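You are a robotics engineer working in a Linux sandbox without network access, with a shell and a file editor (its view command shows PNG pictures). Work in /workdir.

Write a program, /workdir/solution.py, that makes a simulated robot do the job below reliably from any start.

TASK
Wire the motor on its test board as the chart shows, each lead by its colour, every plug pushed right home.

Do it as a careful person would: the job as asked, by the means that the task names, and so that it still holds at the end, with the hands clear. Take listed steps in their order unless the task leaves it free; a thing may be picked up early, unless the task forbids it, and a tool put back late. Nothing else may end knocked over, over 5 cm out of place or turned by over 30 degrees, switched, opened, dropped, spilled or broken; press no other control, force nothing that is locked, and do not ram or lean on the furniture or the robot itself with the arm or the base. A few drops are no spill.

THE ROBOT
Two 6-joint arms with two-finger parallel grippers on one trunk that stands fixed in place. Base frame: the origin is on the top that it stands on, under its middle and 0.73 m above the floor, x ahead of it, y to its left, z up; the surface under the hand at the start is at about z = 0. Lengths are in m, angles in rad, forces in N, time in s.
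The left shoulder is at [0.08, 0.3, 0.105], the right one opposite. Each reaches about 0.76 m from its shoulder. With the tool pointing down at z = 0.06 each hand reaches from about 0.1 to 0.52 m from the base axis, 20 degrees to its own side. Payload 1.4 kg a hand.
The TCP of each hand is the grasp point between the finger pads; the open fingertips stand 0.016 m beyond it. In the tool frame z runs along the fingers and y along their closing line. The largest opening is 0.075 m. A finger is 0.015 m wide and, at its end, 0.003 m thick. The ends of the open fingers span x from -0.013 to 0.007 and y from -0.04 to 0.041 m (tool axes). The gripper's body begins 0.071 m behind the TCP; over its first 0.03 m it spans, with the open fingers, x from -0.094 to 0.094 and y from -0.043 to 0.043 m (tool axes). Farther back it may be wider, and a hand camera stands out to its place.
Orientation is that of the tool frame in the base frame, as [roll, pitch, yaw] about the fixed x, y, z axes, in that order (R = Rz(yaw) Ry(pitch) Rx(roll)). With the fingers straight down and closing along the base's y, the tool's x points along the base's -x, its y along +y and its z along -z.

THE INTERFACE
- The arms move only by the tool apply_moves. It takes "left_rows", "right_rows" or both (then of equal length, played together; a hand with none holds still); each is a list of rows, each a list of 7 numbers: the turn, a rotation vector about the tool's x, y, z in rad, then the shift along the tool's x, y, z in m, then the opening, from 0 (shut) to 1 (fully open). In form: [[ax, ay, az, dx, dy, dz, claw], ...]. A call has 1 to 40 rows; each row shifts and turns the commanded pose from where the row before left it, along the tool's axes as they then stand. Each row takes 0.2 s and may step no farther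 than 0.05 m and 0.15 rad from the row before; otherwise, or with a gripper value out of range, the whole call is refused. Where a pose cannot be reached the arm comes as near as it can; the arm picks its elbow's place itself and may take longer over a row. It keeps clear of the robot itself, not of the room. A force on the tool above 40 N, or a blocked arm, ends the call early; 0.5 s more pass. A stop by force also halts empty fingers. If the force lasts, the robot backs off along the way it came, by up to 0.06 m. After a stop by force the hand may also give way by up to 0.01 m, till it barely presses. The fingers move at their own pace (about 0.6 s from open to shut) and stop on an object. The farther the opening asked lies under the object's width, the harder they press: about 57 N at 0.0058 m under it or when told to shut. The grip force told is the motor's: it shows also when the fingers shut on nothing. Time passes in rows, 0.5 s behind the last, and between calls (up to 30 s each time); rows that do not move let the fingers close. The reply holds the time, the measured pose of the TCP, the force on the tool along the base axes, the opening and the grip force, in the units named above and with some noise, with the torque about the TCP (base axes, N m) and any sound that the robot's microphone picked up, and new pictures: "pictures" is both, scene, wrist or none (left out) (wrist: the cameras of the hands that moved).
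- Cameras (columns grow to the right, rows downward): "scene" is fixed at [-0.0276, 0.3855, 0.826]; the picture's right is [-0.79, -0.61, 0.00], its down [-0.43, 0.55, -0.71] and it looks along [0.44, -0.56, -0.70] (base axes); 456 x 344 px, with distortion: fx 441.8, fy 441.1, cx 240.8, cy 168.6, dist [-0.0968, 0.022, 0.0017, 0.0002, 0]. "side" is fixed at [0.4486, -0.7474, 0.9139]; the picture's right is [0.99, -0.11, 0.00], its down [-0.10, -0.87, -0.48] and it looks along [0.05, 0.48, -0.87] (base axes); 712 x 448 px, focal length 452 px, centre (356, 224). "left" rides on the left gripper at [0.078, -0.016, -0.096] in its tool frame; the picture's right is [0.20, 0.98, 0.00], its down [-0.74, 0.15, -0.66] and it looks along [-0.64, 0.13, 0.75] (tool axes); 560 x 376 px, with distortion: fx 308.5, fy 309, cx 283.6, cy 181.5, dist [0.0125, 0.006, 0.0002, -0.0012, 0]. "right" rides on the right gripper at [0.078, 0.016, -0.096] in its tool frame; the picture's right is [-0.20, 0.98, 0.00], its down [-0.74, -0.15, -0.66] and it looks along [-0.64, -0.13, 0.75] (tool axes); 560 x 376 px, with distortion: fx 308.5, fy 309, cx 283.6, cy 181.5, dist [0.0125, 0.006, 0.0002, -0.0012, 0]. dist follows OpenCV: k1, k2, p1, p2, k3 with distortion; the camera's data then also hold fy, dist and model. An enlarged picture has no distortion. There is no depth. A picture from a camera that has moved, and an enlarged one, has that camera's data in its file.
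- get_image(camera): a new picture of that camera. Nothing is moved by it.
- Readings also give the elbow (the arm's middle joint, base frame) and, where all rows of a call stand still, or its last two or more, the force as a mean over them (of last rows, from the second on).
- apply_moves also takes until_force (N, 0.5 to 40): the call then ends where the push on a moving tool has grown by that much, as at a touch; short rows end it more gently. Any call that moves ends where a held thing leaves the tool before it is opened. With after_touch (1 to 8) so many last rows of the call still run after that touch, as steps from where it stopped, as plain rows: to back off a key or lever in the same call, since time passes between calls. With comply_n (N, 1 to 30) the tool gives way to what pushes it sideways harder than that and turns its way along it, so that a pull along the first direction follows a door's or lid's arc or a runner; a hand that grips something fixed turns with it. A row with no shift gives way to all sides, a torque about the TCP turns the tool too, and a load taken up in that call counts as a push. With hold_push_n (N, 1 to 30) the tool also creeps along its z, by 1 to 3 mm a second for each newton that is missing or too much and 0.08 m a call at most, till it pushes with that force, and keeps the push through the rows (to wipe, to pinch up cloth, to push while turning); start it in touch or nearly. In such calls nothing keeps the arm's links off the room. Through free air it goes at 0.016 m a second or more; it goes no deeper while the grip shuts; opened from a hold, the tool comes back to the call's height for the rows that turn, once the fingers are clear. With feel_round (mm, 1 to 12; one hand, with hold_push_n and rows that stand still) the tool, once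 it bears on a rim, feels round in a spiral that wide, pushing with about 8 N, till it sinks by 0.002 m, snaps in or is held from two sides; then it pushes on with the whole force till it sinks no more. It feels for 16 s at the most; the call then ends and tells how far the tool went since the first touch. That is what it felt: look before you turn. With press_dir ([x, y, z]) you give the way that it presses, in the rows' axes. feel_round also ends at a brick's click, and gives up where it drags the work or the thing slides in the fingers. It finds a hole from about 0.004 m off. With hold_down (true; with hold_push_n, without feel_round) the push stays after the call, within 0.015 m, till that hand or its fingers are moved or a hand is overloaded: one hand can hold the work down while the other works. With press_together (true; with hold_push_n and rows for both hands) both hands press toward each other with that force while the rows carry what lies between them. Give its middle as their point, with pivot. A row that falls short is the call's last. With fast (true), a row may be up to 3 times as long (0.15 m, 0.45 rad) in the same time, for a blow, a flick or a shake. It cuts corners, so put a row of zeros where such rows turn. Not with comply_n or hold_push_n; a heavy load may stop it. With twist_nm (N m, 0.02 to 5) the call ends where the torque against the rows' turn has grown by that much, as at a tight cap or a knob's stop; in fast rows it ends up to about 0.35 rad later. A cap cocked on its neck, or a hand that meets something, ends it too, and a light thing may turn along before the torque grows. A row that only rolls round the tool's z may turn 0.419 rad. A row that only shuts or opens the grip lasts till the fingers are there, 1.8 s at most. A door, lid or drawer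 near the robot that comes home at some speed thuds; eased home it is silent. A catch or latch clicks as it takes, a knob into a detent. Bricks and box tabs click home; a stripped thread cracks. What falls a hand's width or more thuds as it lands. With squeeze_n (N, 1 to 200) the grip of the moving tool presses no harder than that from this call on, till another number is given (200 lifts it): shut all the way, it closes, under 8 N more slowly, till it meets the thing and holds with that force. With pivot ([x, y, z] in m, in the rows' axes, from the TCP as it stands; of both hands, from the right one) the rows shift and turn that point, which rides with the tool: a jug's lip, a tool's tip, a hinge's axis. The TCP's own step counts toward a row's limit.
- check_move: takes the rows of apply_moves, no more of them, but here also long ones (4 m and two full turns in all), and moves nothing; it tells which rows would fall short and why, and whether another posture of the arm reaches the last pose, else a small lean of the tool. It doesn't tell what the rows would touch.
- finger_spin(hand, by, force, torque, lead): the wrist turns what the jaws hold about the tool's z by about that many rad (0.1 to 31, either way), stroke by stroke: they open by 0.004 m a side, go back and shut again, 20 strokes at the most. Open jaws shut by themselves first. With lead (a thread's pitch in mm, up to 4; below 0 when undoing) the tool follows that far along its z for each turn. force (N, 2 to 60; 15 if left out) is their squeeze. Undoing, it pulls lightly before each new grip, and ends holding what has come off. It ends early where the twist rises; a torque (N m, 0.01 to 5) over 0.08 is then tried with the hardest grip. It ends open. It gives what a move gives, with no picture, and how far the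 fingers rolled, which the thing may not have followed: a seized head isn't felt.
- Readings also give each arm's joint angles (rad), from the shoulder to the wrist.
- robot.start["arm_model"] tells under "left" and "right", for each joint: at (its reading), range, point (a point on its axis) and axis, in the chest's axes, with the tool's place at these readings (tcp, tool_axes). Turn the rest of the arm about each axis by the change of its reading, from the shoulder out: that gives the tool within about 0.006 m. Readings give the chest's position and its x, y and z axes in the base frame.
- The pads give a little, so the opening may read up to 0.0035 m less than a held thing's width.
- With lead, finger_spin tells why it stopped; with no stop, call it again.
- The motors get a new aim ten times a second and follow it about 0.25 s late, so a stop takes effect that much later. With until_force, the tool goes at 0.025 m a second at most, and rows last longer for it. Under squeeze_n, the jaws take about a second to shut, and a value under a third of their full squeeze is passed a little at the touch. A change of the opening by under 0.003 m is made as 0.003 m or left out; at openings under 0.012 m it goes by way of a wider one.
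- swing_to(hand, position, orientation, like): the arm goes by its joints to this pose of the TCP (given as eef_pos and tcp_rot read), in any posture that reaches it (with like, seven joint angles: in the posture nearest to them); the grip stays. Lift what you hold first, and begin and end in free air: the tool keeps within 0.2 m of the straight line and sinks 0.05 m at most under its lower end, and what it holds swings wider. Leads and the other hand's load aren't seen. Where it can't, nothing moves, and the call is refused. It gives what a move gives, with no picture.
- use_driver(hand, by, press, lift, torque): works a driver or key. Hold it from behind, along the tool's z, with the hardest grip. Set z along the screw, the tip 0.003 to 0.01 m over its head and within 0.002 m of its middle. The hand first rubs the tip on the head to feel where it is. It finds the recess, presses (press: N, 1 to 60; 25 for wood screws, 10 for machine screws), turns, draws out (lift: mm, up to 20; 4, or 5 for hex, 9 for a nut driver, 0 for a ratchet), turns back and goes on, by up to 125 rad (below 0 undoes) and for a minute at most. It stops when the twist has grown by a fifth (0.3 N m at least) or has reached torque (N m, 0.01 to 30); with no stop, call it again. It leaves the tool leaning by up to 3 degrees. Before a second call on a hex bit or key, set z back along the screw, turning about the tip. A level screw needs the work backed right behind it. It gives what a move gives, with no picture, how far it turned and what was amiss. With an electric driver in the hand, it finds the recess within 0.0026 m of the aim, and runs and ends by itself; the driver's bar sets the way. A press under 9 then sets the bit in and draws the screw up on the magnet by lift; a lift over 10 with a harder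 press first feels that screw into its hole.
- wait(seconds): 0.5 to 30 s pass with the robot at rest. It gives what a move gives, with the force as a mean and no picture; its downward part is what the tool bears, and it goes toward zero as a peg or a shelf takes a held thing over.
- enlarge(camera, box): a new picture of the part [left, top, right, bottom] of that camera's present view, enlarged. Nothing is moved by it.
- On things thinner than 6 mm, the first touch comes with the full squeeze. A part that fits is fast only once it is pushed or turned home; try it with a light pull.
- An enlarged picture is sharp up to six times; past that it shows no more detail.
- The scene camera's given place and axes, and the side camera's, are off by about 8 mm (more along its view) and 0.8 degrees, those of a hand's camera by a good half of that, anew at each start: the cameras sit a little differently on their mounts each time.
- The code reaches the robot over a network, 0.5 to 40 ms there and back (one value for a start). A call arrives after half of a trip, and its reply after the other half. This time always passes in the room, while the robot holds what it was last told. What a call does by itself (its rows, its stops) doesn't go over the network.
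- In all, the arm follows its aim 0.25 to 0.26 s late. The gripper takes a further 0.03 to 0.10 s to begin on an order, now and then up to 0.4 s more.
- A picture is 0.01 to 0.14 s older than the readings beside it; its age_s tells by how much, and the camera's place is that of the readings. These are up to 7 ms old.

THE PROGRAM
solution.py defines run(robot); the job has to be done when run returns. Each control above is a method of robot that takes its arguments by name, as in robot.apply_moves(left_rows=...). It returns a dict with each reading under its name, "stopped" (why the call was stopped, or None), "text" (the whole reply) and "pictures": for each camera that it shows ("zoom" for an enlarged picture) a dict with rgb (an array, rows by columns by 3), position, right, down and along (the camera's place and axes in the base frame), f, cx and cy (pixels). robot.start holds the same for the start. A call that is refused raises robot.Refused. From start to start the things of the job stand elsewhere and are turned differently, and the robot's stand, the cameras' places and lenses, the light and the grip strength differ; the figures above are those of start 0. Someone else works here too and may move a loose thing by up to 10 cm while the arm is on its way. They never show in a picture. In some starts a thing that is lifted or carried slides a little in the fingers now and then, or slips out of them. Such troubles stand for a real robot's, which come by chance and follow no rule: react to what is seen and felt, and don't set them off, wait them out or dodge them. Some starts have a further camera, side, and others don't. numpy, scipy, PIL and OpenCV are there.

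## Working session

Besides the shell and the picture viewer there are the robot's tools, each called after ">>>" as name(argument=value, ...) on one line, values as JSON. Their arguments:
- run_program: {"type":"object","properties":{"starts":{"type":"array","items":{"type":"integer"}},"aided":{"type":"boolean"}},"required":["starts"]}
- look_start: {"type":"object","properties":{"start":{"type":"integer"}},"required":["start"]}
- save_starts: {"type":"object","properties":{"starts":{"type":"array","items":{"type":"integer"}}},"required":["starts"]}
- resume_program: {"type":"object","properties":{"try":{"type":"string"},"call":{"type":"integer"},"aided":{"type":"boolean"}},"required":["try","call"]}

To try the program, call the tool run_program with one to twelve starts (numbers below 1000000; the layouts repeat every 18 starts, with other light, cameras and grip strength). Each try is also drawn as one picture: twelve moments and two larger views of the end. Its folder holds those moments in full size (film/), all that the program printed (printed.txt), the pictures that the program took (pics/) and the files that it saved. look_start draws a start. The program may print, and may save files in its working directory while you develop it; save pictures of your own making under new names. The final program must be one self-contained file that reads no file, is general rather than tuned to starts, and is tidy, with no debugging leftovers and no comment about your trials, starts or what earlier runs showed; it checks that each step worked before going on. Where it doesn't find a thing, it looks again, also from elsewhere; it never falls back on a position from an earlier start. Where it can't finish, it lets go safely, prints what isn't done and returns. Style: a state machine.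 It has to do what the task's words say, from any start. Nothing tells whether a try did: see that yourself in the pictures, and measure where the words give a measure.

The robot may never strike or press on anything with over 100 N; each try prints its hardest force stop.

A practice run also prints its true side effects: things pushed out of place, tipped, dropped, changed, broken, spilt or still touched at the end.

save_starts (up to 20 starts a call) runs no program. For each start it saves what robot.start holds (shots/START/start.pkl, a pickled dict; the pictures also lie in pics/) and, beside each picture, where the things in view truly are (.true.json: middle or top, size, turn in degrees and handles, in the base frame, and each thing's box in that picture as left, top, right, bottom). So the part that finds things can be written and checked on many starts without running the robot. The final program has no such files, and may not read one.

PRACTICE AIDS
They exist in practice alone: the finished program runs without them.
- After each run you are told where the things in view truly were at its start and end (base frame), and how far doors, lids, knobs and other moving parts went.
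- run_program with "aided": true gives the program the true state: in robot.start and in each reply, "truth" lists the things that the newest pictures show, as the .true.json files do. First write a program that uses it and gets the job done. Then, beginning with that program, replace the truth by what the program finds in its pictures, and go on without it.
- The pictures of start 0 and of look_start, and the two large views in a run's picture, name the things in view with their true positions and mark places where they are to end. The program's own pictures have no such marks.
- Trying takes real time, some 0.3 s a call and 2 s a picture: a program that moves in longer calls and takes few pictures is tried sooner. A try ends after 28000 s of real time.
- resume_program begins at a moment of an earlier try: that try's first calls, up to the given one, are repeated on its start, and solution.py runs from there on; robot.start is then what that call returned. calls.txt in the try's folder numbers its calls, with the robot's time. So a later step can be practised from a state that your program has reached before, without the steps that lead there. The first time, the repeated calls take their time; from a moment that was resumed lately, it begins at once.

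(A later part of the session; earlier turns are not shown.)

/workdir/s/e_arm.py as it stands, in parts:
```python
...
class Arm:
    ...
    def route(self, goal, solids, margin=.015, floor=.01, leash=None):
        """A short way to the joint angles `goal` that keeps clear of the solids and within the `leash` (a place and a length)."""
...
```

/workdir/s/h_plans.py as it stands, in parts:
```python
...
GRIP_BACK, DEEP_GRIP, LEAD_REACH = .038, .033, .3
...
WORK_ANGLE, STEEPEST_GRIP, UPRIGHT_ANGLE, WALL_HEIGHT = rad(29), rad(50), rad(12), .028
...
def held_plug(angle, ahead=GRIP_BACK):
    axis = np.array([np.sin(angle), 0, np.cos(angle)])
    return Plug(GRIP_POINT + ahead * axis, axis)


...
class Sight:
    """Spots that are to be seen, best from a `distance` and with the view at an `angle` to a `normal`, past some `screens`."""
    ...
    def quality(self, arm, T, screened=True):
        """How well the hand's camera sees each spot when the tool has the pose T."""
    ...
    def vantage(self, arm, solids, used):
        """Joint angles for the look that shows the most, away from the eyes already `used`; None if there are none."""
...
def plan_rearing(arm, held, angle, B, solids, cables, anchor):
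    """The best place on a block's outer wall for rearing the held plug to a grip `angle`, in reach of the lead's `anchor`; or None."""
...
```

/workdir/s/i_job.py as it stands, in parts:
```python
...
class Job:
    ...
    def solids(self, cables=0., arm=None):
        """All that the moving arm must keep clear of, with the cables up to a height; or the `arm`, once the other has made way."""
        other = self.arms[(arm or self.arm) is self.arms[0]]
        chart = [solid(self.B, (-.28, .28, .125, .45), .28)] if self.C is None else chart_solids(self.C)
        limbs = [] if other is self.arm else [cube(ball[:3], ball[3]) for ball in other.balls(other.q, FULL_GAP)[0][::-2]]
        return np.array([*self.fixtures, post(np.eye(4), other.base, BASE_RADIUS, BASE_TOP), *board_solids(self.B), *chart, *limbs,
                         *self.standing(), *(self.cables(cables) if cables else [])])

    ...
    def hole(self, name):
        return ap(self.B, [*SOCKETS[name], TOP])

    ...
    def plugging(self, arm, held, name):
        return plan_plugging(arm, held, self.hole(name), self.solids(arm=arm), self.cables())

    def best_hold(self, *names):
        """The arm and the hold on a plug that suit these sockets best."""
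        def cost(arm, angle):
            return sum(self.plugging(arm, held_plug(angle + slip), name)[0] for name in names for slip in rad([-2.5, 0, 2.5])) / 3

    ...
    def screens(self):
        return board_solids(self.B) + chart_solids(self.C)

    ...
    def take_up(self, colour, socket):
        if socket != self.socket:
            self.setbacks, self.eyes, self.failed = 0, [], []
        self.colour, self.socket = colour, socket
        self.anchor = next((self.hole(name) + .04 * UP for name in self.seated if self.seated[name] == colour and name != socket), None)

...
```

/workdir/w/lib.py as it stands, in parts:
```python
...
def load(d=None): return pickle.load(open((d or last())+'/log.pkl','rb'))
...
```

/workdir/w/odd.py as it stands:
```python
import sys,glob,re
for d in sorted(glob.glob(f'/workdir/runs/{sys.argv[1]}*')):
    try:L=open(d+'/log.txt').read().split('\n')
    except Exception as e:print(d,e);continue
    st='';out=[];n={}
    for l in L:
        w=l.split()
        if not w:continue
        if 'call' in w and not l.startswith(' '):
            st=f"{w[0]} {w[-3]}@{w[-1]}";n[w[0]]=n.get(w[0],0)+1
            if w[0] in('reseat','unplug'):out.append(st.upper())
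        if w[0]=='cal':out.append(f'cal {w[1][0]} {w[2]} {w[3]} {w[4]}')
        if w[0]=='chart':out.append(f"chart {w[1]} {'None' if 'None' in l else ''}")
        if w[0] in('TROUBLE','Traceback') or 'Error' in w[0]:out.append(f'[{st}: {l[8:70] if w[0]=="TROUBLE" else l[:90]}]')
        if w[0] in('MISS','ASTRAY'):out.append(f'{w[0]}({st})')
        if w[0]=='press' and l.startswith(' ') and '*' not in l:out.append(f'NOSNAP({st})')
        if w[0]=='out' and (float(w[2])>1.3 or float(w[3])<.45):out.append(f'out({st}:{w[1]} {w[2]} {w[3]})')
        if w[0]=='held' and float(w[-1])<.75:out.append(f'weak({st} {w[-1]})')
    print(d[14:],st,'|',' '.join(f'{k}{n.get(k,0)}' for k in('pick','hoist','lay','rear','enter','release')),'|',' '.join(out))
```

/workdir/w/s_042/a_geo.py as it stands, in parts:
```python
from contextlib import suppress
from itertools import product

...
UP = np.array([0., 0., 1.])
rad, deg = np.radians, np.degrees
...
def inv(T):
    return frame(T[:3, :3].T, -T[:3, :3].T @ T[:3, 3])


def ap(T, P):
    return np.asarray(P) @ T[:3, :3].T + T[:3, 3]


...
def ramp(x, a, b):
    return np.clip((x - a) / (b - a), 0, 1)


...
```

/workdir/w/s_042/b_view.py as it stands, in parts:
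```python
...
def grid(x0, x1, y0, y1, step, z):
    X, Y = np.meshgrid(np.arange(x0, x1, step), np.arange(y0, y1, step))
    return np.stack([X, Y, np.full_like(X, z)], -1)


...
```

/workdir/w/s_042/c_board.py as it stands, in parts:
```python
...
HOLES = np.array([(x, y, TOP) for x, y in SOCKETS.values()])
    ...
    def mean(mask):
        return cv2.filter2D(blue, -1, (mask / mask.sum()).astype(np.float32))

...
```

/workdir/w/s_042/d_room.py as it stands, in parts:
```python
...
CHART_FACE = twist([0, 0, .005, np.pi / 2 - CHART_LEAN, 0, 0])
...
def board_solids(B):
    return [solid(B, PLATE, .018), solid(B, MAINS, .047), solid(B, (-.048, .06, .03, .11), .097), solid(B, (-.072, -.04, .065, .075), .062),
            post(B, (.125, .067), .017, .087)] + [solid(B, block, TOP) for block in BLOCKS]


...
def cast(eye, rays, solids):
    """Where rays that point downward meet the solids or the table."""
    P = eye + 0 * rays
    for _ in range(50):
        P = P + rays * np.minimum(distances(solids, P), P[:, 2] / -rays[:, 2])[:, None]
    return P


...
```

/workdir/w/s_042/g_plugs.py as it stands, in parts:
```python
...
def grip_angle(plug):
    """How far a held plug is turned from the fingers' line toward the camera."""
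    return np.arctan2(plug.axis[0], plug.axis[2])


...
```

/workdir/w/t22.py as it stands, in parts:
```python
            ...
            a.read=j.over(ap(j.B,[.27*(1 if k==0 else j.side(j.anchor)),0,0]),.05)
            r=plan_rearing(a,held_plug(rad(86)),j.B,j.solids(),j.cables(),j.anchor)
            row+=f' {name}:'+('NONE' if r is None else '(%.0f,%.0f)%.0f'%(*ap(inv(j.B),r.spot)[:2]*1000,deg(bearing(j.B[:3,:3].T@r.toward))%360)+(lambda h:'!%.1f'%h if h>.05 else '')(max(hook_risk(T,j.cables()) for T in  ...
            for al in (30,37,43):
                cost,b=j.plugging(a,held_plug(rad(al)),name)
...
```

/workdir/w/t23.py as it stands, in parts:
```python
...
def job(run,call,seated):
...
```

```bash
cd /workdir; sed -i 's/^from itertools import product/from functools import partial\nfrom itertools import islice, product/' s/a_geo.py
cat > w/t24.py <<'E'
__name__='x';exec(open('w/t23.py').read())
for run,call,place in(('042_start11',503,(-.3,0,0)),('042_start5',424,None)):
    j,a=job(run,call,dict(U1='brown',L='brown',U2='blue'));j.take_up('blue','N')
    if place:q=np.array([ 0.8287,-0.1677,0.2714,1.3673,-0.007,0.07]);fl=.06
    else:q=np.array([1.2227,0.1224,0.3222,1.1819,0.1101,1.8878]);fl=.02;a.gap=.045
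    t=time.time()
    try:print(np.array(a.route(q,j.solids(.14),floor=fl)))
    except Trouble as e:print(e)
    print(time.time()-t)
    spots = ap(j.B, grid(-.45, .55, -.3, .3, .025, .12).reshape(-1, 3));spots=spots[np.linalg.norm((spots - j.anchor)[:, :2], axis=1) < LEAD_REACH + .06]
    sight = Sight(cast(spots, -UP + 0 * spots, np.array(board_solids(j.B))) + .01 * UP, j.screens(), .27)
    sight.weights += 40 * np.exp(-(np.linalg.norm(sight.spots - ap(j.B,[-.26,0,0]), axis=1) / .08) ** 2);w0=sight.weights.copy();eyes=[];ims=[]
    for k in range(12):
        t=time.time();q=sight.vantage(a,j.solids(.16),eyes);a.read=q;eyes.append(a.eye)
        Q=sight.quality(a,a.T);sight.weights*=1-ramp(Q,0,.4)*.9
        print(k,round(time.time()-t,1),ap(inv(j.B),a.eye),q.round(1),round(sight.weights.sum()/w0.sum(),3),(sight.weights/w0>.5).mean().round(2))
    for nm,s in (('locate',Sight(ap(j.B, HOLES), j.screens(), .3)),('insp',Sight(np.array([j.hole(n) + .015 * UP for n in ('L','N','PE','U1')]), j.screens(), .19, .8)),('chart',Sight(ap(j.C@CHART_FACE, grid(-.18, .19, .08, .25, .04, .01).reshape(-1, 3)), board_solids(j.B), .36, 0, (j.C@CHART_FACE)[:3, 2]))):
        eyes=[]
        for k in range(3):
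            q=s.vantage(a,j.solids(.16),eyes);a.read=q;eyes.append(a.eye);Q=s.quality(a,a.T);print(nm,ap(inv(j.B),a.eye),Q.round(1) if len(Q)<11 else (Q.mean(),(Q>0).mean()))
E
python3 w/t24.py
python3 - <<'E'
import re
t=open('/workdir/w/t22.py').read()
t=t.replace("r=plan_rearing(a,held_plug(rad(86)),j.B","ar,h=j.best_hold(name);an=min(grip_angle(h),WORK_ANGLE) if ar is a else WORK_ANGLE;row+=f' [{ar.hand[0]}{deg(grip_angle(h)):.0f}]' if ar is not a or an<rad(28) else ''\n            r=plan_rearing(a,held_plug(rad(86)),an,j.B").replace("for al in (30,37,43):","for al in deg(an)+np.array([1,8,14]):")
open('/workdir/w/t22.py','w').write(t)
E
(python3 w/t22.py 1 2 10 11 14 > w/x1.txt &  python3 w/t22.py 17 6 8 13 5 > w/x2.txt; wait); cat w/x1.txt w/x2.txt
```

```text
[[-1.0803 -0.5236  0.3525  1.3147  0.062  -0.9548]
 [ 0.8287 -0.1677  0.2714  1.3673 -0.007   0.07  ]]
1.2058334350585938
0 0.9 [-0.219   0.1096  0.2377] [ 0.7  0.2  0.   1.4 -0.1 -1.2] 0.529 0.89
1 0.9 [-0.2381  0.0017  0.2176] [ 1.1  0.1  0.5  1.3 -0.5 -0.9] 0.376 0.81
2 0.9 [-0.2039 -0.0983  0.2497] [ 0.5 -0.2  0.2  1.4 -0.   0.2] 0.299 0.75
3 0.9 [ 0.1472 -0.1765  0.2654] [-0.9 -0.1  0.3  1.4 -0.3 -1.5] 0.239 0.54
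4 0.9 [-0.3586  0.0144  0.2324] [0.5 0.3 0.2 1.3 0.6 1.2] 0.215 0.53
5 0.9 [-0.084   0.0025  0.2231] [ 0.4 -0.2  0.4  1.3 -0.  -1. ] 0.181 0.51
6 0.9 [ 0.2568 -0.2481  0.2304] [-1.2  0.3 -0.1  1.3 -0.3 -1.5] 0.158 0.43
7 0.9 [ 0.2008 -0.0421  0.2064] [-0.8  0.2  0.1  1.4  0.1 -1.9] 0.134 0.34
8 0.9 [-0.0531  0.1911  0.2642] [ 0.2  0.4 -0.1  1.4 -0.6 -1.4] 0.117 0.3
9 0.9 [0.0695 0.0441 0.2762] [-1.   0.1  0.   1.4  0.3  1.6] 0.104 0.27
10 0.9 [-0.2495 -0.313   0.2311] [ 1.6 -0.5  0.7  1.4  0.3  1.2] 0.093 0.24
11 0.9 [0.129  0.0106 0.2287] [-0.5  0.2 -0.1  1.4  0.1 -1.3] 0.079 0.19
locate [ 0.1229 -0.1189  0.2335] [0.3 0.3 0.  0.4 0.5 0.5 0.6 0.6 0.6 0. ]
locate [-0.023  -0.2234  0.2284] [0.3 0.4 0.5 0.4 0.5 0.5 0.  0.5 0.3 0.4]
locate [ 0.2087 -0.0353  0.2152] [0.2 0.2 0.  0.3 0.3 0.4 0.4 0.4 0.5 0. ]
insp [-0.174   0.0306  0.2143] [0.  0.9 1.  0. ]
insp [-0.2996 -0.0337  0.1926] [0.8 0.9 0.  0.4]
insp [-0.2648 -0.1348  0.2146] [0.7 0.8 0.  0.4]
chart [-0.201  -0.0351  0.2733] (np.float64(0.5480061287275366), np.float64(0.78))
chart [-0.1327 -0.1213  0.3223] (np.float64(0.44289479491836126), np.float64(0.58))
chart [-0.0391 -0.1004  0.2447] (np.float64(0.5747949419076596), np.float64(0.7))
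[[ 1.0986  0.477  -0.2895  1.2009  0.4407  0.4581]
 [ 1.1669  0.1842  0.2389  1.1271  0.1883  1.6362]
 [ 1.2227  0.1224  0.3222  1.1819  0.1101  1.8878]]
7.685137987136841
0 0.7 [-0.151  -0.0606  0.2223] [ 1.4  0.3 -0.1  1.4 -0.  -0.8] 0.606 0.86
1 0.6 [-0.3747 -0.0578  0.2117] [ 1.3  0.3 -0.1  1.3  0.   1.6] 0.362 0.77
2 0.6 [-0.2564 -0.0426  0.2604] [0.9 0.1 0.1 1.4 0.2 1.4] 0.287 0.67
3 0.6 [-0.2504 -0.1619  0.1853] [ 1.3  0.1  0.2  1.1 -0.1  0.5] 0.226 0.63
4 0.5 [ 0.1474 -0.1452  0.2261] [ 0.3  0.3  0.2  1.3 -0.6 -1.1] 0.188 0.49
5 0.5 [ 0.0183 -0.0157  0.2196] [ 0.2  0.4 -0.2  1.4 -0.1  0.8] 0.161 0.4
6 0.5 [0.1479 0.0212 0.2272] [ 0.5  0.5 -0.3  1.4 -0.1 -1.6] 0.138 0.33
7 0.5 [ 0.0808 -0.2628  0.2294] [-1.4 -0.3  0.7  1.4  0.4  0.9] 0.121 0.27
8 0.6 [-0.2329 -0.3822  0.2184] [ 2.  -0.4  0.6  1.4 -0.   1.1] 0.104 0.22
9 0.6 [-0.1718 -0.179   0.2446] [ 1.3 -0.1  0.1  1.3  0.  -0. ] 0.083 0.21
10 0.6 [0.1872 0.001  0.237 ] [ 0.4  0.5 -0.3  1.3 -0.4 -1.6] 0.072 0.18
11 0.6 [-0.0365 -0.076   0.2701] [ 0.6  0.2 -0.3  1.4  0.  -0.1] 0.06 0.13
locate [-0.1148 -0.1783  0.2714] [0.  0.6 0.7 0.6 0.7 0.6 0.5 0.  0.  0. ]
locate [ 0.042  -0.1994  0.2518] [0.4 0.4 0.5 0.5 0.6 0.6 0.5 0.6 0.5 0.6]
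locate [ 0.0234 -0.0571  0.286 ] [0.  0.  0.  0.  0.8 0.9 0.9 0.  0.8 0.8]
insp [-0.2227 -0.1624  0.1655] [0.8 0.9 1.  0.7]
insp [-0.1747 -0.1711  0.2649] [0.6 0.7 0.8 0. ]
insp [-0.1405 -0.2157  0.1856] [0.  0.9 1.  0.8]
chart [-0.1259 -0.1685  0.2518] (np.float64(0.612272195169428), np.float64(0.84))
chart [-0.0746 -0.0841  0.3063] (np.float64(0.6394052406648614), np.float64(0.76))
chart [-0.0069 -0.1829  0.3022] (np.float64(0.5379152233133253), np.float64(0.76))
1  U1:(156,-89)180/30/40/40 L:(156,-89)193/30/30/-40 U2:(156,-89)180/50/60/60 N:(114,-107)90/-50/-50/-50 E:(156,-89)180/50/50/50 [l24] PE:(138,-107)90/-70/-/-=>Z1,l14@50$1.1 C1:(138,-107)90/20/20/20 Z1:(156,-89)193!0.1/40/30/30 C2:(156,-89)206/10/10/20 Z2:(156,-89)193!0.3/60/60/50
2  U1:(156,-89)180/30/40/40 L:(156,-89)193/30/30/-40 U2:(156,-89)180/40/50/50 N:(114,-107)90/-50/-50/-50 E:(156,-89)180/50/50/50 PE:(138,-107)90/-70/60/-=>Z1,l29@-70$1.3 C1:(138,-107)90/20/20/20 Z1:(156,-89)193!0.1/40/30/30 C2:(156,-89)206/10/10/10 Z2:(156,-89)193!0.3/60/60/50
10  U1:(156,-89)180/40/40/40 L:(156,-89)193/30/-50/40 U2:(156,-89)180/60/60/60 N:(114,-107)90/-50/-60/-60 E:(156,-89)180/60/50/50 [l4] PE:(138,-107)90/50/-80/-=>C2,l4@50$0.9 C1:(138,-107)90/30/30/30 Z1:(156,-89)193!0.1/40/30/30 C2:(156,-89)206/20/10/20 Z2:(156,-89)193!0.3/60/60/60
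11  U1:(156,-89)180/40/40/-50 L:(156,-89)193/-50/-50/40 U2:(156,-89)180/60/60/60 N:(114,-107)90/-60/-60/-60 E:(156,-89)180/60/50/50 [l4] PE:(138,-107)90/50/-/-=>C2,l4@50$1.4 C1:(138,-107)90/30/30/30 Z1:(156,-89)193!0.1/40/30/30 C2:(156,-89)206/20/10/20 Z2:(156,-89)193!0.3/60/60/60
14  U1:(156,-89)180/40/40/40 L:(156,-89)193/-40/-40/-40 U2:(156,-89)180/60/60/60 N:(114,-107)103/-50/-50/-50 E:(156,-89)180/40/50/50 [l24] PE:(138,-107)103/-70/-/-=>Z1,l19@-80$1.2 C1:(156,-89)206/20/20/20 Z1:(156,-89)193!0.1/30/30/30 C2:(156,-89)206/10/20/30 Z2:(156,-89)193!0.3/50/50/50
17  U1:(156,-89)180/40/50/50 L:(156,-89)193/-50/40/-50 U2:(156,-89)180/70/60/-=>E,l9@40$0.6 N:(114,-107)90/-70/-60/-=>Z2,l29@-70$1.3 E:(156,-89)180/60/60/60 [r44] PE:(138,-107)90/-/-/-=>Z1,r44@40$3.0 C1:(138,-107)90/30/30/30 Z1:(156,-89)193!0.1/50/40/30 C2:(156,-89)206/20/20/20 Z2:(156,-89)193!0.3/70/70/50
6  Z1:(-158,-89)0/-40/-40/-40 C1:(-158,-89)347/-40/-40/50 Z2:(-158,-89)0/-60/-60/-60 C2:(-158,-1)0/70/60/-=>E,r29@70$1.3 L:(-158,-89)0/0/-10/-10 U1:(-158,-89)0/-20/-30/-30 N:(-158,-89)347/0/-10/-20 U2:(-158,-89)347/-30/-40/-40 PE:(-158,-89)334!0.3/-10/-20/-30 E:(-158,-89)334!0.3/-40/-40/-50
8  U1:(156,-89)180/20/30/30 L:(156,-89)193/20/30/30 U2:(156,-89)180/30/40/40 N:(114,-107)90/40/40/40 E:(156,-89)180/60/60/60 PE:(138,-107)90/50/60/60 C1:(138,-107)90/30/30/30 Z1:(156,-89)193!0.1/50/40/30 C2:(156,-89)206/20/20/20 Z2:(156,-89)193!0.3/70/60/60
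13  U1:(156,-89)180/30/30/-40 L:(156,-89)193/20/30/30 U2:(156,-89)180/40/40/40 N:(138,-107)90/-50/40/40 E:(156,-89)180/50/50/50 PE:(138,-107)90/-60/-60/-60 C1:(138,-107)90/20/20/20 Z1:(156,-89)193!0.1/40/30/20 C2:(156,-89)206/10/10/10 Z2:(156,-89)193!0.3/60/50/50
5  U1:(156,-89)180/-10/-20/-30 L:(156,-89)193/0/0/0 U2:(156,-89)180/-30/-30/-40 N:(156,-23)167/-10/-20/-30 E:(156,-89)180/40/40/40 PE:(156,-12)167/-30/-30/40 C1:(156,-89)206/0/0/0 Z1:(156,-89)193!0.1/10/20/30 C2:(156,-89)206/0/0/30 Z2:(156,-89)193!0.3/30/40/40
```

```bash
cd /workdir/w; cat > ed2.py <<'E'
A='../s/e_arm.py';H='../s/h_plans.py';J='../s/i_job.py';G='../s/g_plugs.py'
def S(f,a,b):
    t=open(f).read();assert t.count(a)==1,(f,t.count(a),a[:70]);open(f,'w').write(t.replace(a,b))
def Bt(f,a,b,new):
    t=open(f).read();assert t.count(a)==1,(f,t.count(a),a[:70]);i=t.index(a);k=t.index(b,i+1);open(f,'w').write(t[:i]+new+t[k:])
E
cat > e.py <<'E'
from ed2 import *
Bt(J,'        def cost(arm, angle):','        least, arm, angle','''        def cost(arm, angle):
            costs = [sum(self.plugging(arm, held_plug(angle + slip), name)[0] for name in names) for slip in rad([0, -2, 4, 8])]
            return (costs[0] + np.minimum(costs[1:], 5 * len(names)).sum()) / 4 + 3 * abs(angle - WORK_ANGLE) + 2 * (arm is not self.worker)

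        options = [(cost(arm, angle), arm, angle) for arm in self.arms for angle in rad(np.arange(-1, 48, 5))]
''')
S(J,'''        best, hold = self.best_hold(self.socket)
        angle = min(grip_angle(hold), WORK_ANGLE) if best is arm else WORK_ANGLE
        rearing = fit and plan_rearing(''','''        if not fit:
            return self.lay
        best, hold = self.best_hold(self.socket)
        angle = min(grip_angle(hold), WORK_ANGLE) if best is arm else WORK_ANGLE
        rearing = plan_rearing(''')
S(J,'''        fit = arm is self.worker and self.grasp.square and self.grasp.way > 0
        if not fit:
''','''        if arm is not self.worker or not self.grasp.square or self.grasp.way < 0:
''')
E
python3 e.py; cd ..; (python3 w/t22.py 1 2 10 > w/x1.txt &  python3 w/t22.py 17 11 14 > w/x2.txt; wait); cat w/x1.txt w/x2.txt | grep -o '^[0-9]* \|\[[lr][-0-9]*\] [^ ]*'; bash w/mk.sh w/o.py; python3 -m pyflakes solution.py 2>/dev/null | head
```

```text
1 
[l19] PE:(138,-107)90/-70/-70/-=>C2,l9@50$0.8
2 
[l19] PE:(138,-107)90/70/-70/-60
10 
[l4] PE:(138,-107)90/50/-80/-=>C2,l4@50$0.9
17 
[l19] N:(114,-107)90/-70/-70/-60
[r44] PE:(138,-107)90/-/-/-=>Z1,r44@40$3.0
11 
[l-1] PE:(114,-107)90/50/50/-=>C2,l-1@50$1.4
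14 
[l14] PE:(126,-107)103/-70/-80/-70
```

>>> run_program(starts=[17,11,1,10])

```text
start 17: the program ran to its end; ended at 2945 s after 2412 calls; force stops 0; side effects: none; picture: runs/043_start17/film.png
truly, at the start (base frame, m): brown lead middle [0.392, -0.247, 0.004]; brown plug middle [0.398, -0.132, 0.006], turned -9.0 degrees; brown plug middle [0.433, -0.141, 0.006], turned -11.0 degrees; blue lead middle [0.135, -0.175, 0.002]; blue plug middle [0.126, -0.061, 0.006], turned -2.0 degrees; blue plug middle [0.162, -0.064, 0.006], turned -2.0 degrees; green lead middle [0.46, -0.228, 0.002]; green plug middle [0.472, -0.113, 0.006], turned 160.0 degrees; green plug middle [0.506, -0.124, 0.006], turned -9.0 degrees; red lead middle [0.388, -0.175, 0.002]; red plug middle [0.374, -0.067, 0.006], turned 171.0 degrees; red plug middle [0.409, -0.058, 0.006], turned 17.0 degrees; white lead middle [0.221, -0.197, 0.002]; white plug middle [0.22, -0.082, 0.006], turned -3.0 degrees; white plug middle [0.256, -0.088, 0.006], turned -7.0 degrees; wiring chart middle [0.549, 0.158, 0.133], turned -85.0 degrees
truly, at the end (base frame, m): brown lead middle [0.298, 0.209, 0.092]; brown plug middle [0.215, 0.201, 0.061], turned 176.0 degrees; brown plug middle [0.252, 0.277, 0.061], turned 143.0 degrees; blue lead middle [0.236, 0.215, 0.081]; blue plug middle [0.17, 0.197, 0.061], turned -173.0 degrees; blue plug middle [0.207, 0.272, 0.061], turned -29.0 degrees; green lead middle [0.176, 0.181, 0.094]; green plug middle [0.175, 0.152, 0.061], turned 160.0 degrees; green plug middle [0.163, 0.267, 0.061], turned -13.0 degrees; red lead middle [0.22, 0.071, 0.089]; red plug middle [0.233, 0.039, 0.061], turned 143.0 degrees; red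 plug middle [0.225, 0.113, 0.061], turned -60.0 degrees; white lead middle [0.191, 0.036, 0.082]; white plug middle [0.18, 0.108, 0.061], turned -77.0 degrees; white plug middle [0.188, 0.034, 0.061], turned 117.0 degrees; motor test board middle [0.254, 0.168, 0.048], turned -84.0 degrees

start 11: the program ran to its end; ended at 1447 s after 1421 calls; force stops 0; side effects: none; picture: runs/043_start11/film.png
truly, at the start (base frame, m): brown lead middle [0.416, -0.27, 0.002]; brown plug middle [0.389, -0.158, 0.006], turned 10.0 degrees; brown plug middle [0.425, -0.156, 0.006], turned 6.0 degrees; blue lead middle [0.233, -0.16, 0.002]; blue plug middle [0.213, -0.048, 0.006], turned 5.0 degrees; blue plug middle [0.248, -0.045, 0.006], turned 5.0 degrees; green lead middle [0.564, -0.196, 0.002]; green plug middle [0.507, -0.096, 0.006], turned 26.0 degrees; green plug middle [0.541, -0.084, 0.006], turned 22.0 degrees; red lead middle [0.344, -0.164, 0.004]; red plug middle [0.375, -0.052, 0.006], turned -29.0 degrees; red plug middle [0.407, -0.07, 0.006], turned -30.0 degrees; white lead middle [0.32, -0.272, 0.002]; white plug middle [0.261, -0.174, 0.006], turned 26.0 degrees; white plug middle [0.294, -0.16, 0.006], turned 23.0 degrees; wiring chart middle [0.526, 0.219, 0.133], turned -93.0 degrees
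truly, at the end (base frame, m): brown lead middle [0.29, 0.193, 0.103]; brown plug middle [0.227, 0.21, 0.061], turned -171.0 degrees; brown plug middle [0.264, 0.285, 0.061], turned -174.0 degrees; blue lead middle [0.249, 0.196, 0.1]; blue plug middle [0.182, 0.205, 0.061], turned -171.0 degrees; blue plug middle [0.22, 0.281, 0.061], turned 113.0 degrees; green lead middle [0.162, 0.205, 0.065]; green plug middle [0.187, 0.161, 0.061], turned 169.0 degrees; green plug middle [0.175, 0.276, 0.061], turned -19.0 degrees; red lead middle [0.22, 0.071, 0.08]; red plug middle [0.244, 0.048, 0.061], turned 133.0 degrees; red plug middle [0.236, 0.122, 0.061], turned -1.0 degrees; white lead middle [0.259, 0.065, 0.108]; white plug middle [0.191, 0.117, 0.061], turned -159.0 degrees; white plug middle [0.199, 0.043, 0.061], turned 114.0 degrees; motor test board middle [0.265, 0.177, 0.048], turned -84.0 degrees

start 1: the program ran to its end; ended at 1681 s after 1599 calls; force stops 0; side effects: none; picture: runs/043_start1/film.png
truly, at the start (base frame, m): brown lead middle [0.427, -0.263, 0.002]; brown plug middle [0.396, -0.152, 0.006], turned 12.0 degrees; brown plug middle [0.432, -0.148, 0.006], turned 8.0 degrees; blue lead middle [0.162, -0.236, 0.002]; blue plug middle [0.108, -0.134, 0.006], turned 21.0 degrees; blue plug middle [0.142, -0.123, 0.006], turned 21.0 degrees; green lead middle [0.484, -0.232, 0.002]; green plug middle [0.468, -0.118, 0.006], turned 5.0 degrees; green plug middle [0.504, -0.119, 0.006], turned 1.0 degrees; red lead middle [0.308, -0.181, 0.003]; red plug middle [0.319, -0.073, 0.006], turned 160.0 degrees; red plug middle [0.351, -0.07, 0.006], turned 162.0 degrees; white lead middle [0.265, -0.186, 0.003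]; white plug middle [0.201, -0.089, 0.006], turned -153.0 degrees; white plug middle [0.234, -0.077, 0.006], turned -158.0 degrees; motor test board middle [0.282, 0.168, 0.048], turned -87.0 degrees
truly, at the end (base frame, m): brown lead middle [0.306, 0.183, 0.1]; brown plug middle [0.245, 0.203, 0.061], turned 177.0 degrees; brown plug middle [0.286, 0.276, 0.061], turned 145.0 degrees; blue lead middle [0.279, 0.246, 0.099]; blue plug middle [0.24, 0.274, 0.061], turned 140.0 degrees; blue plug middle [0.2, 0.201, 0.061], turned -166.0 degrees; green lead middle [0.25, 0.197, 0.104]; green plug middle [0.196, 0.272, 0.061], turned -46.0 degrees; green plug middle [0.202, 0.156, 0.061], turned -172.0 degrees; red lead middle [0.31, 0.056, 0.109]; red plug middle [0.254, 0.04, 0.061], turned 145.0 degrees; red plug middle [0.25, 0.114, 0.061], turned -32.0 degrees; white lead middle [0.22, 0.039, 0.085]; white plug middle [0.209, 0.038, 0.061], turned -67.0 degrees; white plug middle [0.205, 0.112, 0.061], turned 161.0 degrees; motor test board middle [0.282, 0.168, 0.048], turned -87.0 degrees

start 10: the program ran to its end; ended at 2426 s after 2130 calls; force stops 0; side effects: none; picture: runs/043_start10/film.png
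truly, at the start (base frame, m): brown lead middle [0.428, -0.277, 0.002]; brown plug middle [0.394, -0.168, 0.006], turned 14.0 degrees; brown plug middle [0.43, -0.163, 0.006], turned 10.0 degrees; blue lead middle [0.139, -0.177, 0.002]; blue plug middle [0.124, -0.063, 0.006], turned 1.0 degrees; blue plug middle [0.16, -0.064, 0.006], turned 1.0 degrees; green lead middle [0.502, -0.275, 0.002]; green plug middle [0.495, -0.16, 0.006], turned 0.0 degrees; green plug middle [0.531, -0.164, 0.006], turned -4.0 degrees; red lead middle [0.33, -0.227, 0.002]; red plug middle [0.314, -0.114, 0.006], turned 71.0 degrees; red plug middle [0.35, -0.114, 0.006], turned 174.0 degrees; white lead middle [0.226, -0.206, 0.002]; white plug middle [0.224, -0.091, 0.006], turned -2.0 degrees; white plug middle [0.26, -0.096, 0.006], turned -6.0 degrees; motor test board middle [0.273, 0.171, 0.048], turned -83.0 degrees
truly, at the end (base frame, m): brown lead middle [0.296, 0.184, 0.095]; brown plug middle [0.234, 0.204, 0.061], turned 173.0 degrees; brown plug middle [0.27, 0.28, 0.061], turned 117.0 degrees; blue lead middle [0.243, 0.187, 0.094]; blue plug middle [0.19, 0.198, 0.061], turned -134.0 degrees; blue plug middle [0.226, 0.274, 0.061], turned 139.0 degrees; green lead middle [0.206, 0.062, 0.092]; green plug middle [0.195, 0.154, 0.061], turned -169.0 degrees; green plug middle [0.139, 0.078, 0.007], turned 22.0 degrees; red lead middle [0.313, 0.079, 0.112]; red plug middle [0.254, 0.042, 0.061], turned 173.0 degrees; red plug middle [0.245, 0.115, 0.061], turned -40.0 degrees; white lead middle [0.258, 0.084, 0.08]; white plug middle [0.209, 0.036, 0.061], turned 123.0 degrees; white plug middle [0.2, 0.11, 0.061], turned 136.0 degrees; motor test board middle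 [0.273, 0.171, 0.048], turned -83.0 degrees
Not done: the green lead is not plugged into PE.
```

```bash
cd /workdir; cp -r s w/s_043; cp solution.py w/sol_043.py; python3 w/odd.py 043 | cut -c1-3000
```

```text
043_start1 finish None@1593 | pick17 hoist6 lay6 rear17 enter11 release10 | cal l 8 0.68 True chart 0.88  [enter E@684: the plug lies across the fingers] [rear PE@852: a move was stopped: stopped in row 4 (left hand): the held thi] weak(rear PE@910 0.57) [rear PE@910: the plug in the hand is not seen] [inspect None@1583: what is to be looked at is out of sight]
043_start10 finish None@2124 | pick11 hoist12 lay2 rear11 enter18 release17 | cal l 8 0.85 True chart 0.84  NOSNAP(press U2@377) [plan PE@722: the green plug is out of reach] [plan PE@726: the green plug is out of reach] [plan PE@730: the green plug is out of reach] UNPLUG PE@731 [seek PE@837: no clear way] [plan PE@844: the green plug is out of reach] [plan PE@856: the green plug is out of reach] UNPLUG PE@857 MISS(enter C2@1320) out(release C2@1363:C2 4.0 0.7) RESEAT C2@1371 out(reseat C2@1371:C2 4.5 0.76) NOSNAP(press C2@1381) [plan PE@1497: the green plug is out of reach] [seek PE@1498: no clear way] ASTRAY(seek PE@1505) [plan PE@1512: the green plug is out of reach] UNPLUG PE@1513 [plan PE@1623: the green plug is out of reach] [plan PE@1627: the green plug is out of reach] [plan PE@1631: the green plug is out of reach] UNPLUG PE@1632 ASTRAY(seek PE@1728) [plan PE@1750: the green plug is out of reach] [seek PE@1751: no clear way] [seek PE@1752: no clear way] UNPLUG PE@1753 [plan PE@1875: the green plug is out of reach] [plan PE@1879: the green plug is out of reach] [plan PE@1886: the green plug is out of reach] UNPLUG PE@1887 [plan PE@1990: the green plug is out of reach] [plan PE@1994: the green plug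 is out of reach] [plan PE@1998: the green plug is out of reach] UNPLUG PE@1999
043_start11 finish None@1416 | pick13 hoist5 lay2 rear13 enter12 release12 | cal l 8 0.59 True chart 0.78  [rear PE@716: a move was stopped: stopped in row 8 (left hand): the held thi] MISS(enter C2@1204) out(release Z2@1343:Z2 0.4 0.44) [inspect None@1364: what is to be looked at is out of sight] out(inspect None@1368:C2 1.7 0.65) RESEAT C2@1374 NOSNAP(press C2@1386)
043_start17 finish None@2407 | pick12 hoist9 lay1 rear11 enter19 release15 | cal l 9 0.85 True chart 0.87  [approach L@204: the plug is not where it was] NOSNAP(press U2@435) ASTRAY(press N@591) ASTRAY(press N@591) [plan PE@779: the green plug is out of reach] [plan PE@801: the green plug is out of reach] [seek PE@802: no loose green plug is seen] UNPLUG PE@844 NOSNAP(press E@921) NOSNAP(press E@964) [seek PE@1036: no loose green plug is seen] [seek PE@1084: no loose green plug is seen] [plan PE@1151: the green plug is out of reach] UNPLUG PE@1152 NOSNAP(press E@1227) ASTRAY(pick PE@1310) ASTRAY(pick PE@1310) ASTRAY(pick PE@1310) ASTRAY(pick PE@1310) ASTRAY(pick PE@1310) ASTRAY(pick PE@1310) ASTRAY(pick PE@1310) ASTRAY(pick PE@1310) ASTRAY(pick PE@1310) [pick PE@1310: the fingers do not get down to the plug] out(release C1@1464:C1 3.5 0.68) RESEAT C1@1472 out(reseat C1@1472:C1 3.5 0.73) NOSNAP(press C1@1488) cal r 15 3.08 True [approach Z2@1779: the plug is not where it was] [approach Z2@1806: the plug is not where it was] ASTRAY(seek Z2@1811) ASTRAY(seek Z2@1811) [seek Z2@1811: no clear way] UNPLUG Z2@1833 MISS(enter C2@1902) [plan Z2@1959: the white plug is out of reach] [plan Z2@2001: the white plug is out of reach] [plan Z2@2008: the white plug is out of reach] UNPLUG Z2@2009 ASTRAY(pick Z2@2109) ASTRAY(approach PE@2243) [approach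 PE@2243: the plug is not where it was] weak(hover PE@2324 0.63) ASTRAY(press PE@2352) ASTRAY(press PE@2352) ASTRAY(press PE@2352) out(inspect None@2397:Z1 -2.9 0.44)
```

```bash
cd /workdir/w; grep -h "spot\|  plan \|laid\|TROUBLE\|^hoist" ../runs/043_start10/log.txt | cut -c1-110 | head -60; python3 - <<'E'
import pickle
for s in (10,17):
    R=pickle.load(open(f'../runs/043_start{s}/log.pkl','rb'))
    print([r['text'] for r in R if r['tag']=='film'])
E
```

```text
  plan left [0.353 0.077 0.006] 179 1.53 1 [ 0.  0. 30.] 40
hoist brown U1 call 106
  spot [-0.3   0.06  0.  ]
  plan left [-0.243  0.038  0.006] -178 1.66 1 [0. 0. 0.] 4
  plan left [ 0.218 -0.176  0.006] 172 1.65 1 [ 0.  5. -5.] 8
hoist blue U2 call 329
  spot [-0.32  0.1   0.  ]
  plan left [-0.254  0.015  0.006] 164 1.67 1 [12.  0.  0.] 18
  plan left [0.353 0.175 0.006] 165 1.74 1 [ 12. -15.  35.] 80
  laid [ 0.24  -0.09   0.006] 30
  plan left [ 0.26  -0.086  0.006] -142 1.75 1 [ 0.  0. -5.] 31
hoist green E call 655
  spot [ 0.24 -0.16  0.  ]
TROUBLE the green plug is out of reach
TROUBLE the green plug is out of reach
TROUBLE the green plug is out of reach
hoist green E call 767
  spot [ 0.24 -0.16  0.  ]
TROUBLE no clear way
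TROUBLE the green plug is out of reach
TROUBLE the green plug is out of reach
hoist green E call 891
  spot [ 0.24 -0.16  0.  ]
  plan left [0.292 0.002 0.006] 171 1.75 1 [ 0.  0. 10.] 10
hoist red C1 call 1011
  spot [0.32 0.08 0.  ]
  plan left [0.243 0.122 0.006] 62 1.56 -1 [ 0.  0. 10.] 46
  laid [ 0.24  -0.15   0.006] 10
  plan left [ 0.239 -0.151  0.006] -89 1.57 1 [ 0.  0. -5.] 0
  plan left [ 0.274 -0.069  0.006] 156 1.76 1 [0. 0. 0.] 28
hoist white C2 call 1280
  spot [ 0.28 -0.24  0.  ]
  plan left [ 0.094 -0.202  0.006] -122 1.7 1 [ 0. 15.  0.] 101
TROUBLE the green plug is out of reach
TROUBLE no clear way
TROUBLE the green plug is out of reach
hoist green E call 1552
  spot [ 0.24 -0.16  0.  ]
TROUBLE the green plug is out of reach
TROUBLE the green plug is out of reach
TROUBLE the green plug is out of reach
hoist green E call 1664
  spot [ 0.24 -0.16  0.  ]
TROUBLE the green plug is out of reach
TROUBLE no clear way
TROUBLE no clear way
hoist green E call 1789
  spot [ 0.24 -0.16  0.  ]
TROUBLE the green plug is out of reach
TROUBLE the green plug is out of reach
TROUBLE the green plug is out of reach
hoist green E call 1925
  spot [ 0.24 -0.16  0.  ]
TROUBLE the green plug is out of reach
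TROUBLE the green plug is out of reach
TROUBLE the green plug is out of reach
hoist green E call 2037
  spot [ 0.24 -0.16  0.  ]
['0 pick U1', '1 hoist U1', '2 hoist U1', '3 release U1', '4 pick L', '5 release L', '6 pick U2', '7 hoist U2', '8 hoist U2', '9 release U2', '10 pick N', '11 release N', '12 pick E', '13 lay E', '14 pick E', '15 hoist E', '16 hoist E', '17 release E', '18 run PE', '19 run PE', '20 run PE', '21 regrip E', '22 hoist E', '23 hoist E', '24 release E', '25 run PE', '26 run PE', '27 run PE', '28 regrip E', '29 hoist E', '30 hoist E', '31 release E', '32 pick C1', '33 hoist C1', '34 hoist C1', '35 release C1', '36 pick Z1', '37 lay Z1', '38 pick Z1', '39 release Z1', '40 pick C2', '41 hoist C2', '42 hoist C2', '43 release C2', '44 regrip C2', '45 release C2', '46 pick Z2', '47 release Z2', '48 run PE', '49 run PE', '50 run PE', '51 regrip E', '52 hoist E', '53 hoist E', '54 release E', '55 run PE', '56 run PE', '57 run PE', '58 regrip E', '59 hoist E', '60 hoist E', '61 release E', '62 run PE', '63 run PE', '64 run PE', '65 regrip E', '66 hoist E', '67 hoist E', '68 release E', '69 run PE', '70 run PE', '71 run PE', '72 regrip E', '73 hoist E', '74 hoist E', '75 release E', '76 run PE', '77 run PE', '78 run PE', '79 regrip E', '80 hoist E', '81 hoist E', '82 release E', '83 finish None']
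['0 pick U1', '1 lay U1', '2 pick U1', '3 hoist U1', '4 hoist U1', '5 release U1', '6 run L', '7 pick L', '8 release L', '9 pick U2', '10 hoist U2', '11 hoist U2', '12 release U2', '13 pick N', '14 release N', '15 pick E', '16 hoist E', '17 hoist E', '18 release E', '19 run PE', '20 run PE', '21 run PE', '22 regrip E', '23 hoist E', '24 hoist E', '25 release E', '26 run PE', '27 run PE', '28 run PE', '29 regrip E', '30 hoist E', '31 hoist E', '32 release E', '33 run PE', '34 pick C1', '35 hoist C1', '36 hoist C1', '37 release C1', '38 regrip C1', '39 release C1', '40 pick Z1', '41 release Z1', '42 pick C2', '43 hoist C2', '44 hoist C2', '45 release C2', '46 run Z2', '47 run Z2', '48 run Z2', '49 regrip C2', '50 hoist C2', '51 hoist C2', '52 release C2', '53 run Z2', '54 run Z2', '55 run Z2', '56 regrip C2', '57 hoist C2', '58 hoist C2', '59 release C2', '60 pick Z2', '61 release Z2', '62 run PE', '63 pick PE', '64 release PE', '65 finish None']
```

```bash
cd /workdir/w; python3 f.py 043_start10 film 4 0.75 15,16,17,18,24,31,54,61; cp a.png b.png;  python3 f.py 043_start17 film 4 0.75 17,19,25,26,32,33,45,46,52,53,59,62;  grep -h "spot\|  plan \|laid\|TROUBLE\|^hoist\|^cal" ../runs/043_start17/log.txt | cut -c1-110 | head -70
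```

```text
/workdir/runs/043_start10 84
/workdir/runs/043_start17 66
cal left 9 0.85 True [-0.854 -0.41  -0.628 -3.153 -0.782  0.171] [0.268 0.163] -84.75654394366944
  plan left [0.317 0.101 0.006] 165 1.5 1 [  0. -15.  15.] 36
  laid [ 0.24  -0.15   0.006] 30
  plan left [ 0.25  -0.143  0.006] -157 1.53 1 [0. 0. 0.] 29
hoist brown U1 call 126
  spot [-0.3   0.06  0.  ]
  plan left [-0.248  0.039  0.006] -172 1.63 1 [0. 0. 0.] 4
TROUBLE the plug is not where it was
  plan left [-0.248  0.041  0.006] -177 1.58 1 [0. 0. 0.] 4
  plan left [ 0.217 -0.164  0.006] 171 1.55 1 [ 0.  0. -5.] 1
hoist blue U2 call 384
  spot [-0.32  0.08  0.  ]
  plan left [-0.218 -0.077  0.006] -154 1.6 1 [ 0.  0. 10.] 10
  plan left [0.3   0.17  0.006] 156 1.65 -1 [  0. -15.  -5.] 58
hoist green E call 704
  spot [ 0.24 -0.16  0.  ]
TROUBLE the green plug is out of reach
TROUBLE the green plug is out of reach
TROUBLE no loose green plug is seen
hoist green E call 876
  spot [ 0.24 -0.16  0.  ]
TROUBLE no loose green plug is seen
TROUBLE no loose green plug is seen
TROUBLE the green plug is out of reach
hoist green E call 1184
  spot [ 0.24 -0.16  0.  ]
  plan left [-0.004 -0.135  0.006] -159 1.53 1 [ 12. -35.  -5.] 217
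TROUBLE the fingers do not get down to the plug
  plan left [0.239 0.051 0.006] 125 1.6 1 [ 0.  0. -5.] 0
hoist red C1 call 1409
  spot [ 0.28 -0.2   0.  ]
  plan left [ 0.248 -0.122  0.006] -37 1.68 1 [-12.   0.  -5.] 14
  plan left [ 0.256 -0.043  0.006] 173 1.75 1 [0. 0. 0.] 15
hoist white C2 call 1655
  spot [ 0.28 -0.24  0.  ]
  plan right [ 0.203 -0.244  0.006] -79 1.69 -1 [-36. -40.  20.] 428
cal right 15 3.08 True [-3.599  2.931 -1.668  6.052 -0.129  0.074] [0.264 0.165] -85.6641893099563
TROUBLE the plug is not where it was
  plan right [ 0.202 -0.244  0.006] -80 1.66 -1 [-36. -40.  20.] 429
TROUBLE the plug is not where it was
TROUBLE no clear way
hoist white C2 call 1868
  spot [ 0.28 -0.24  0.  ]
TROUBLE the white plug is out of reach
TROUBLE the white plug is out of reach
TROUBLE the white plug is out of reach
hoist white C2 call 2039
  spot [ 0.28 -0.24  0.  ]
  plan left [ 0.218 -0.253  0.006] -77 1.7 1 [  0. -15.  -5.] 64
  plan left [-0.004 -0.138  0.006] -151 1.31 1 [ 12. -15.  30.] 191
TROUBLE the plug is not where it was
  plan left [-0.002 -0.141  0.006] -161 1.52 1 [  0. -15.   0.] 101
```

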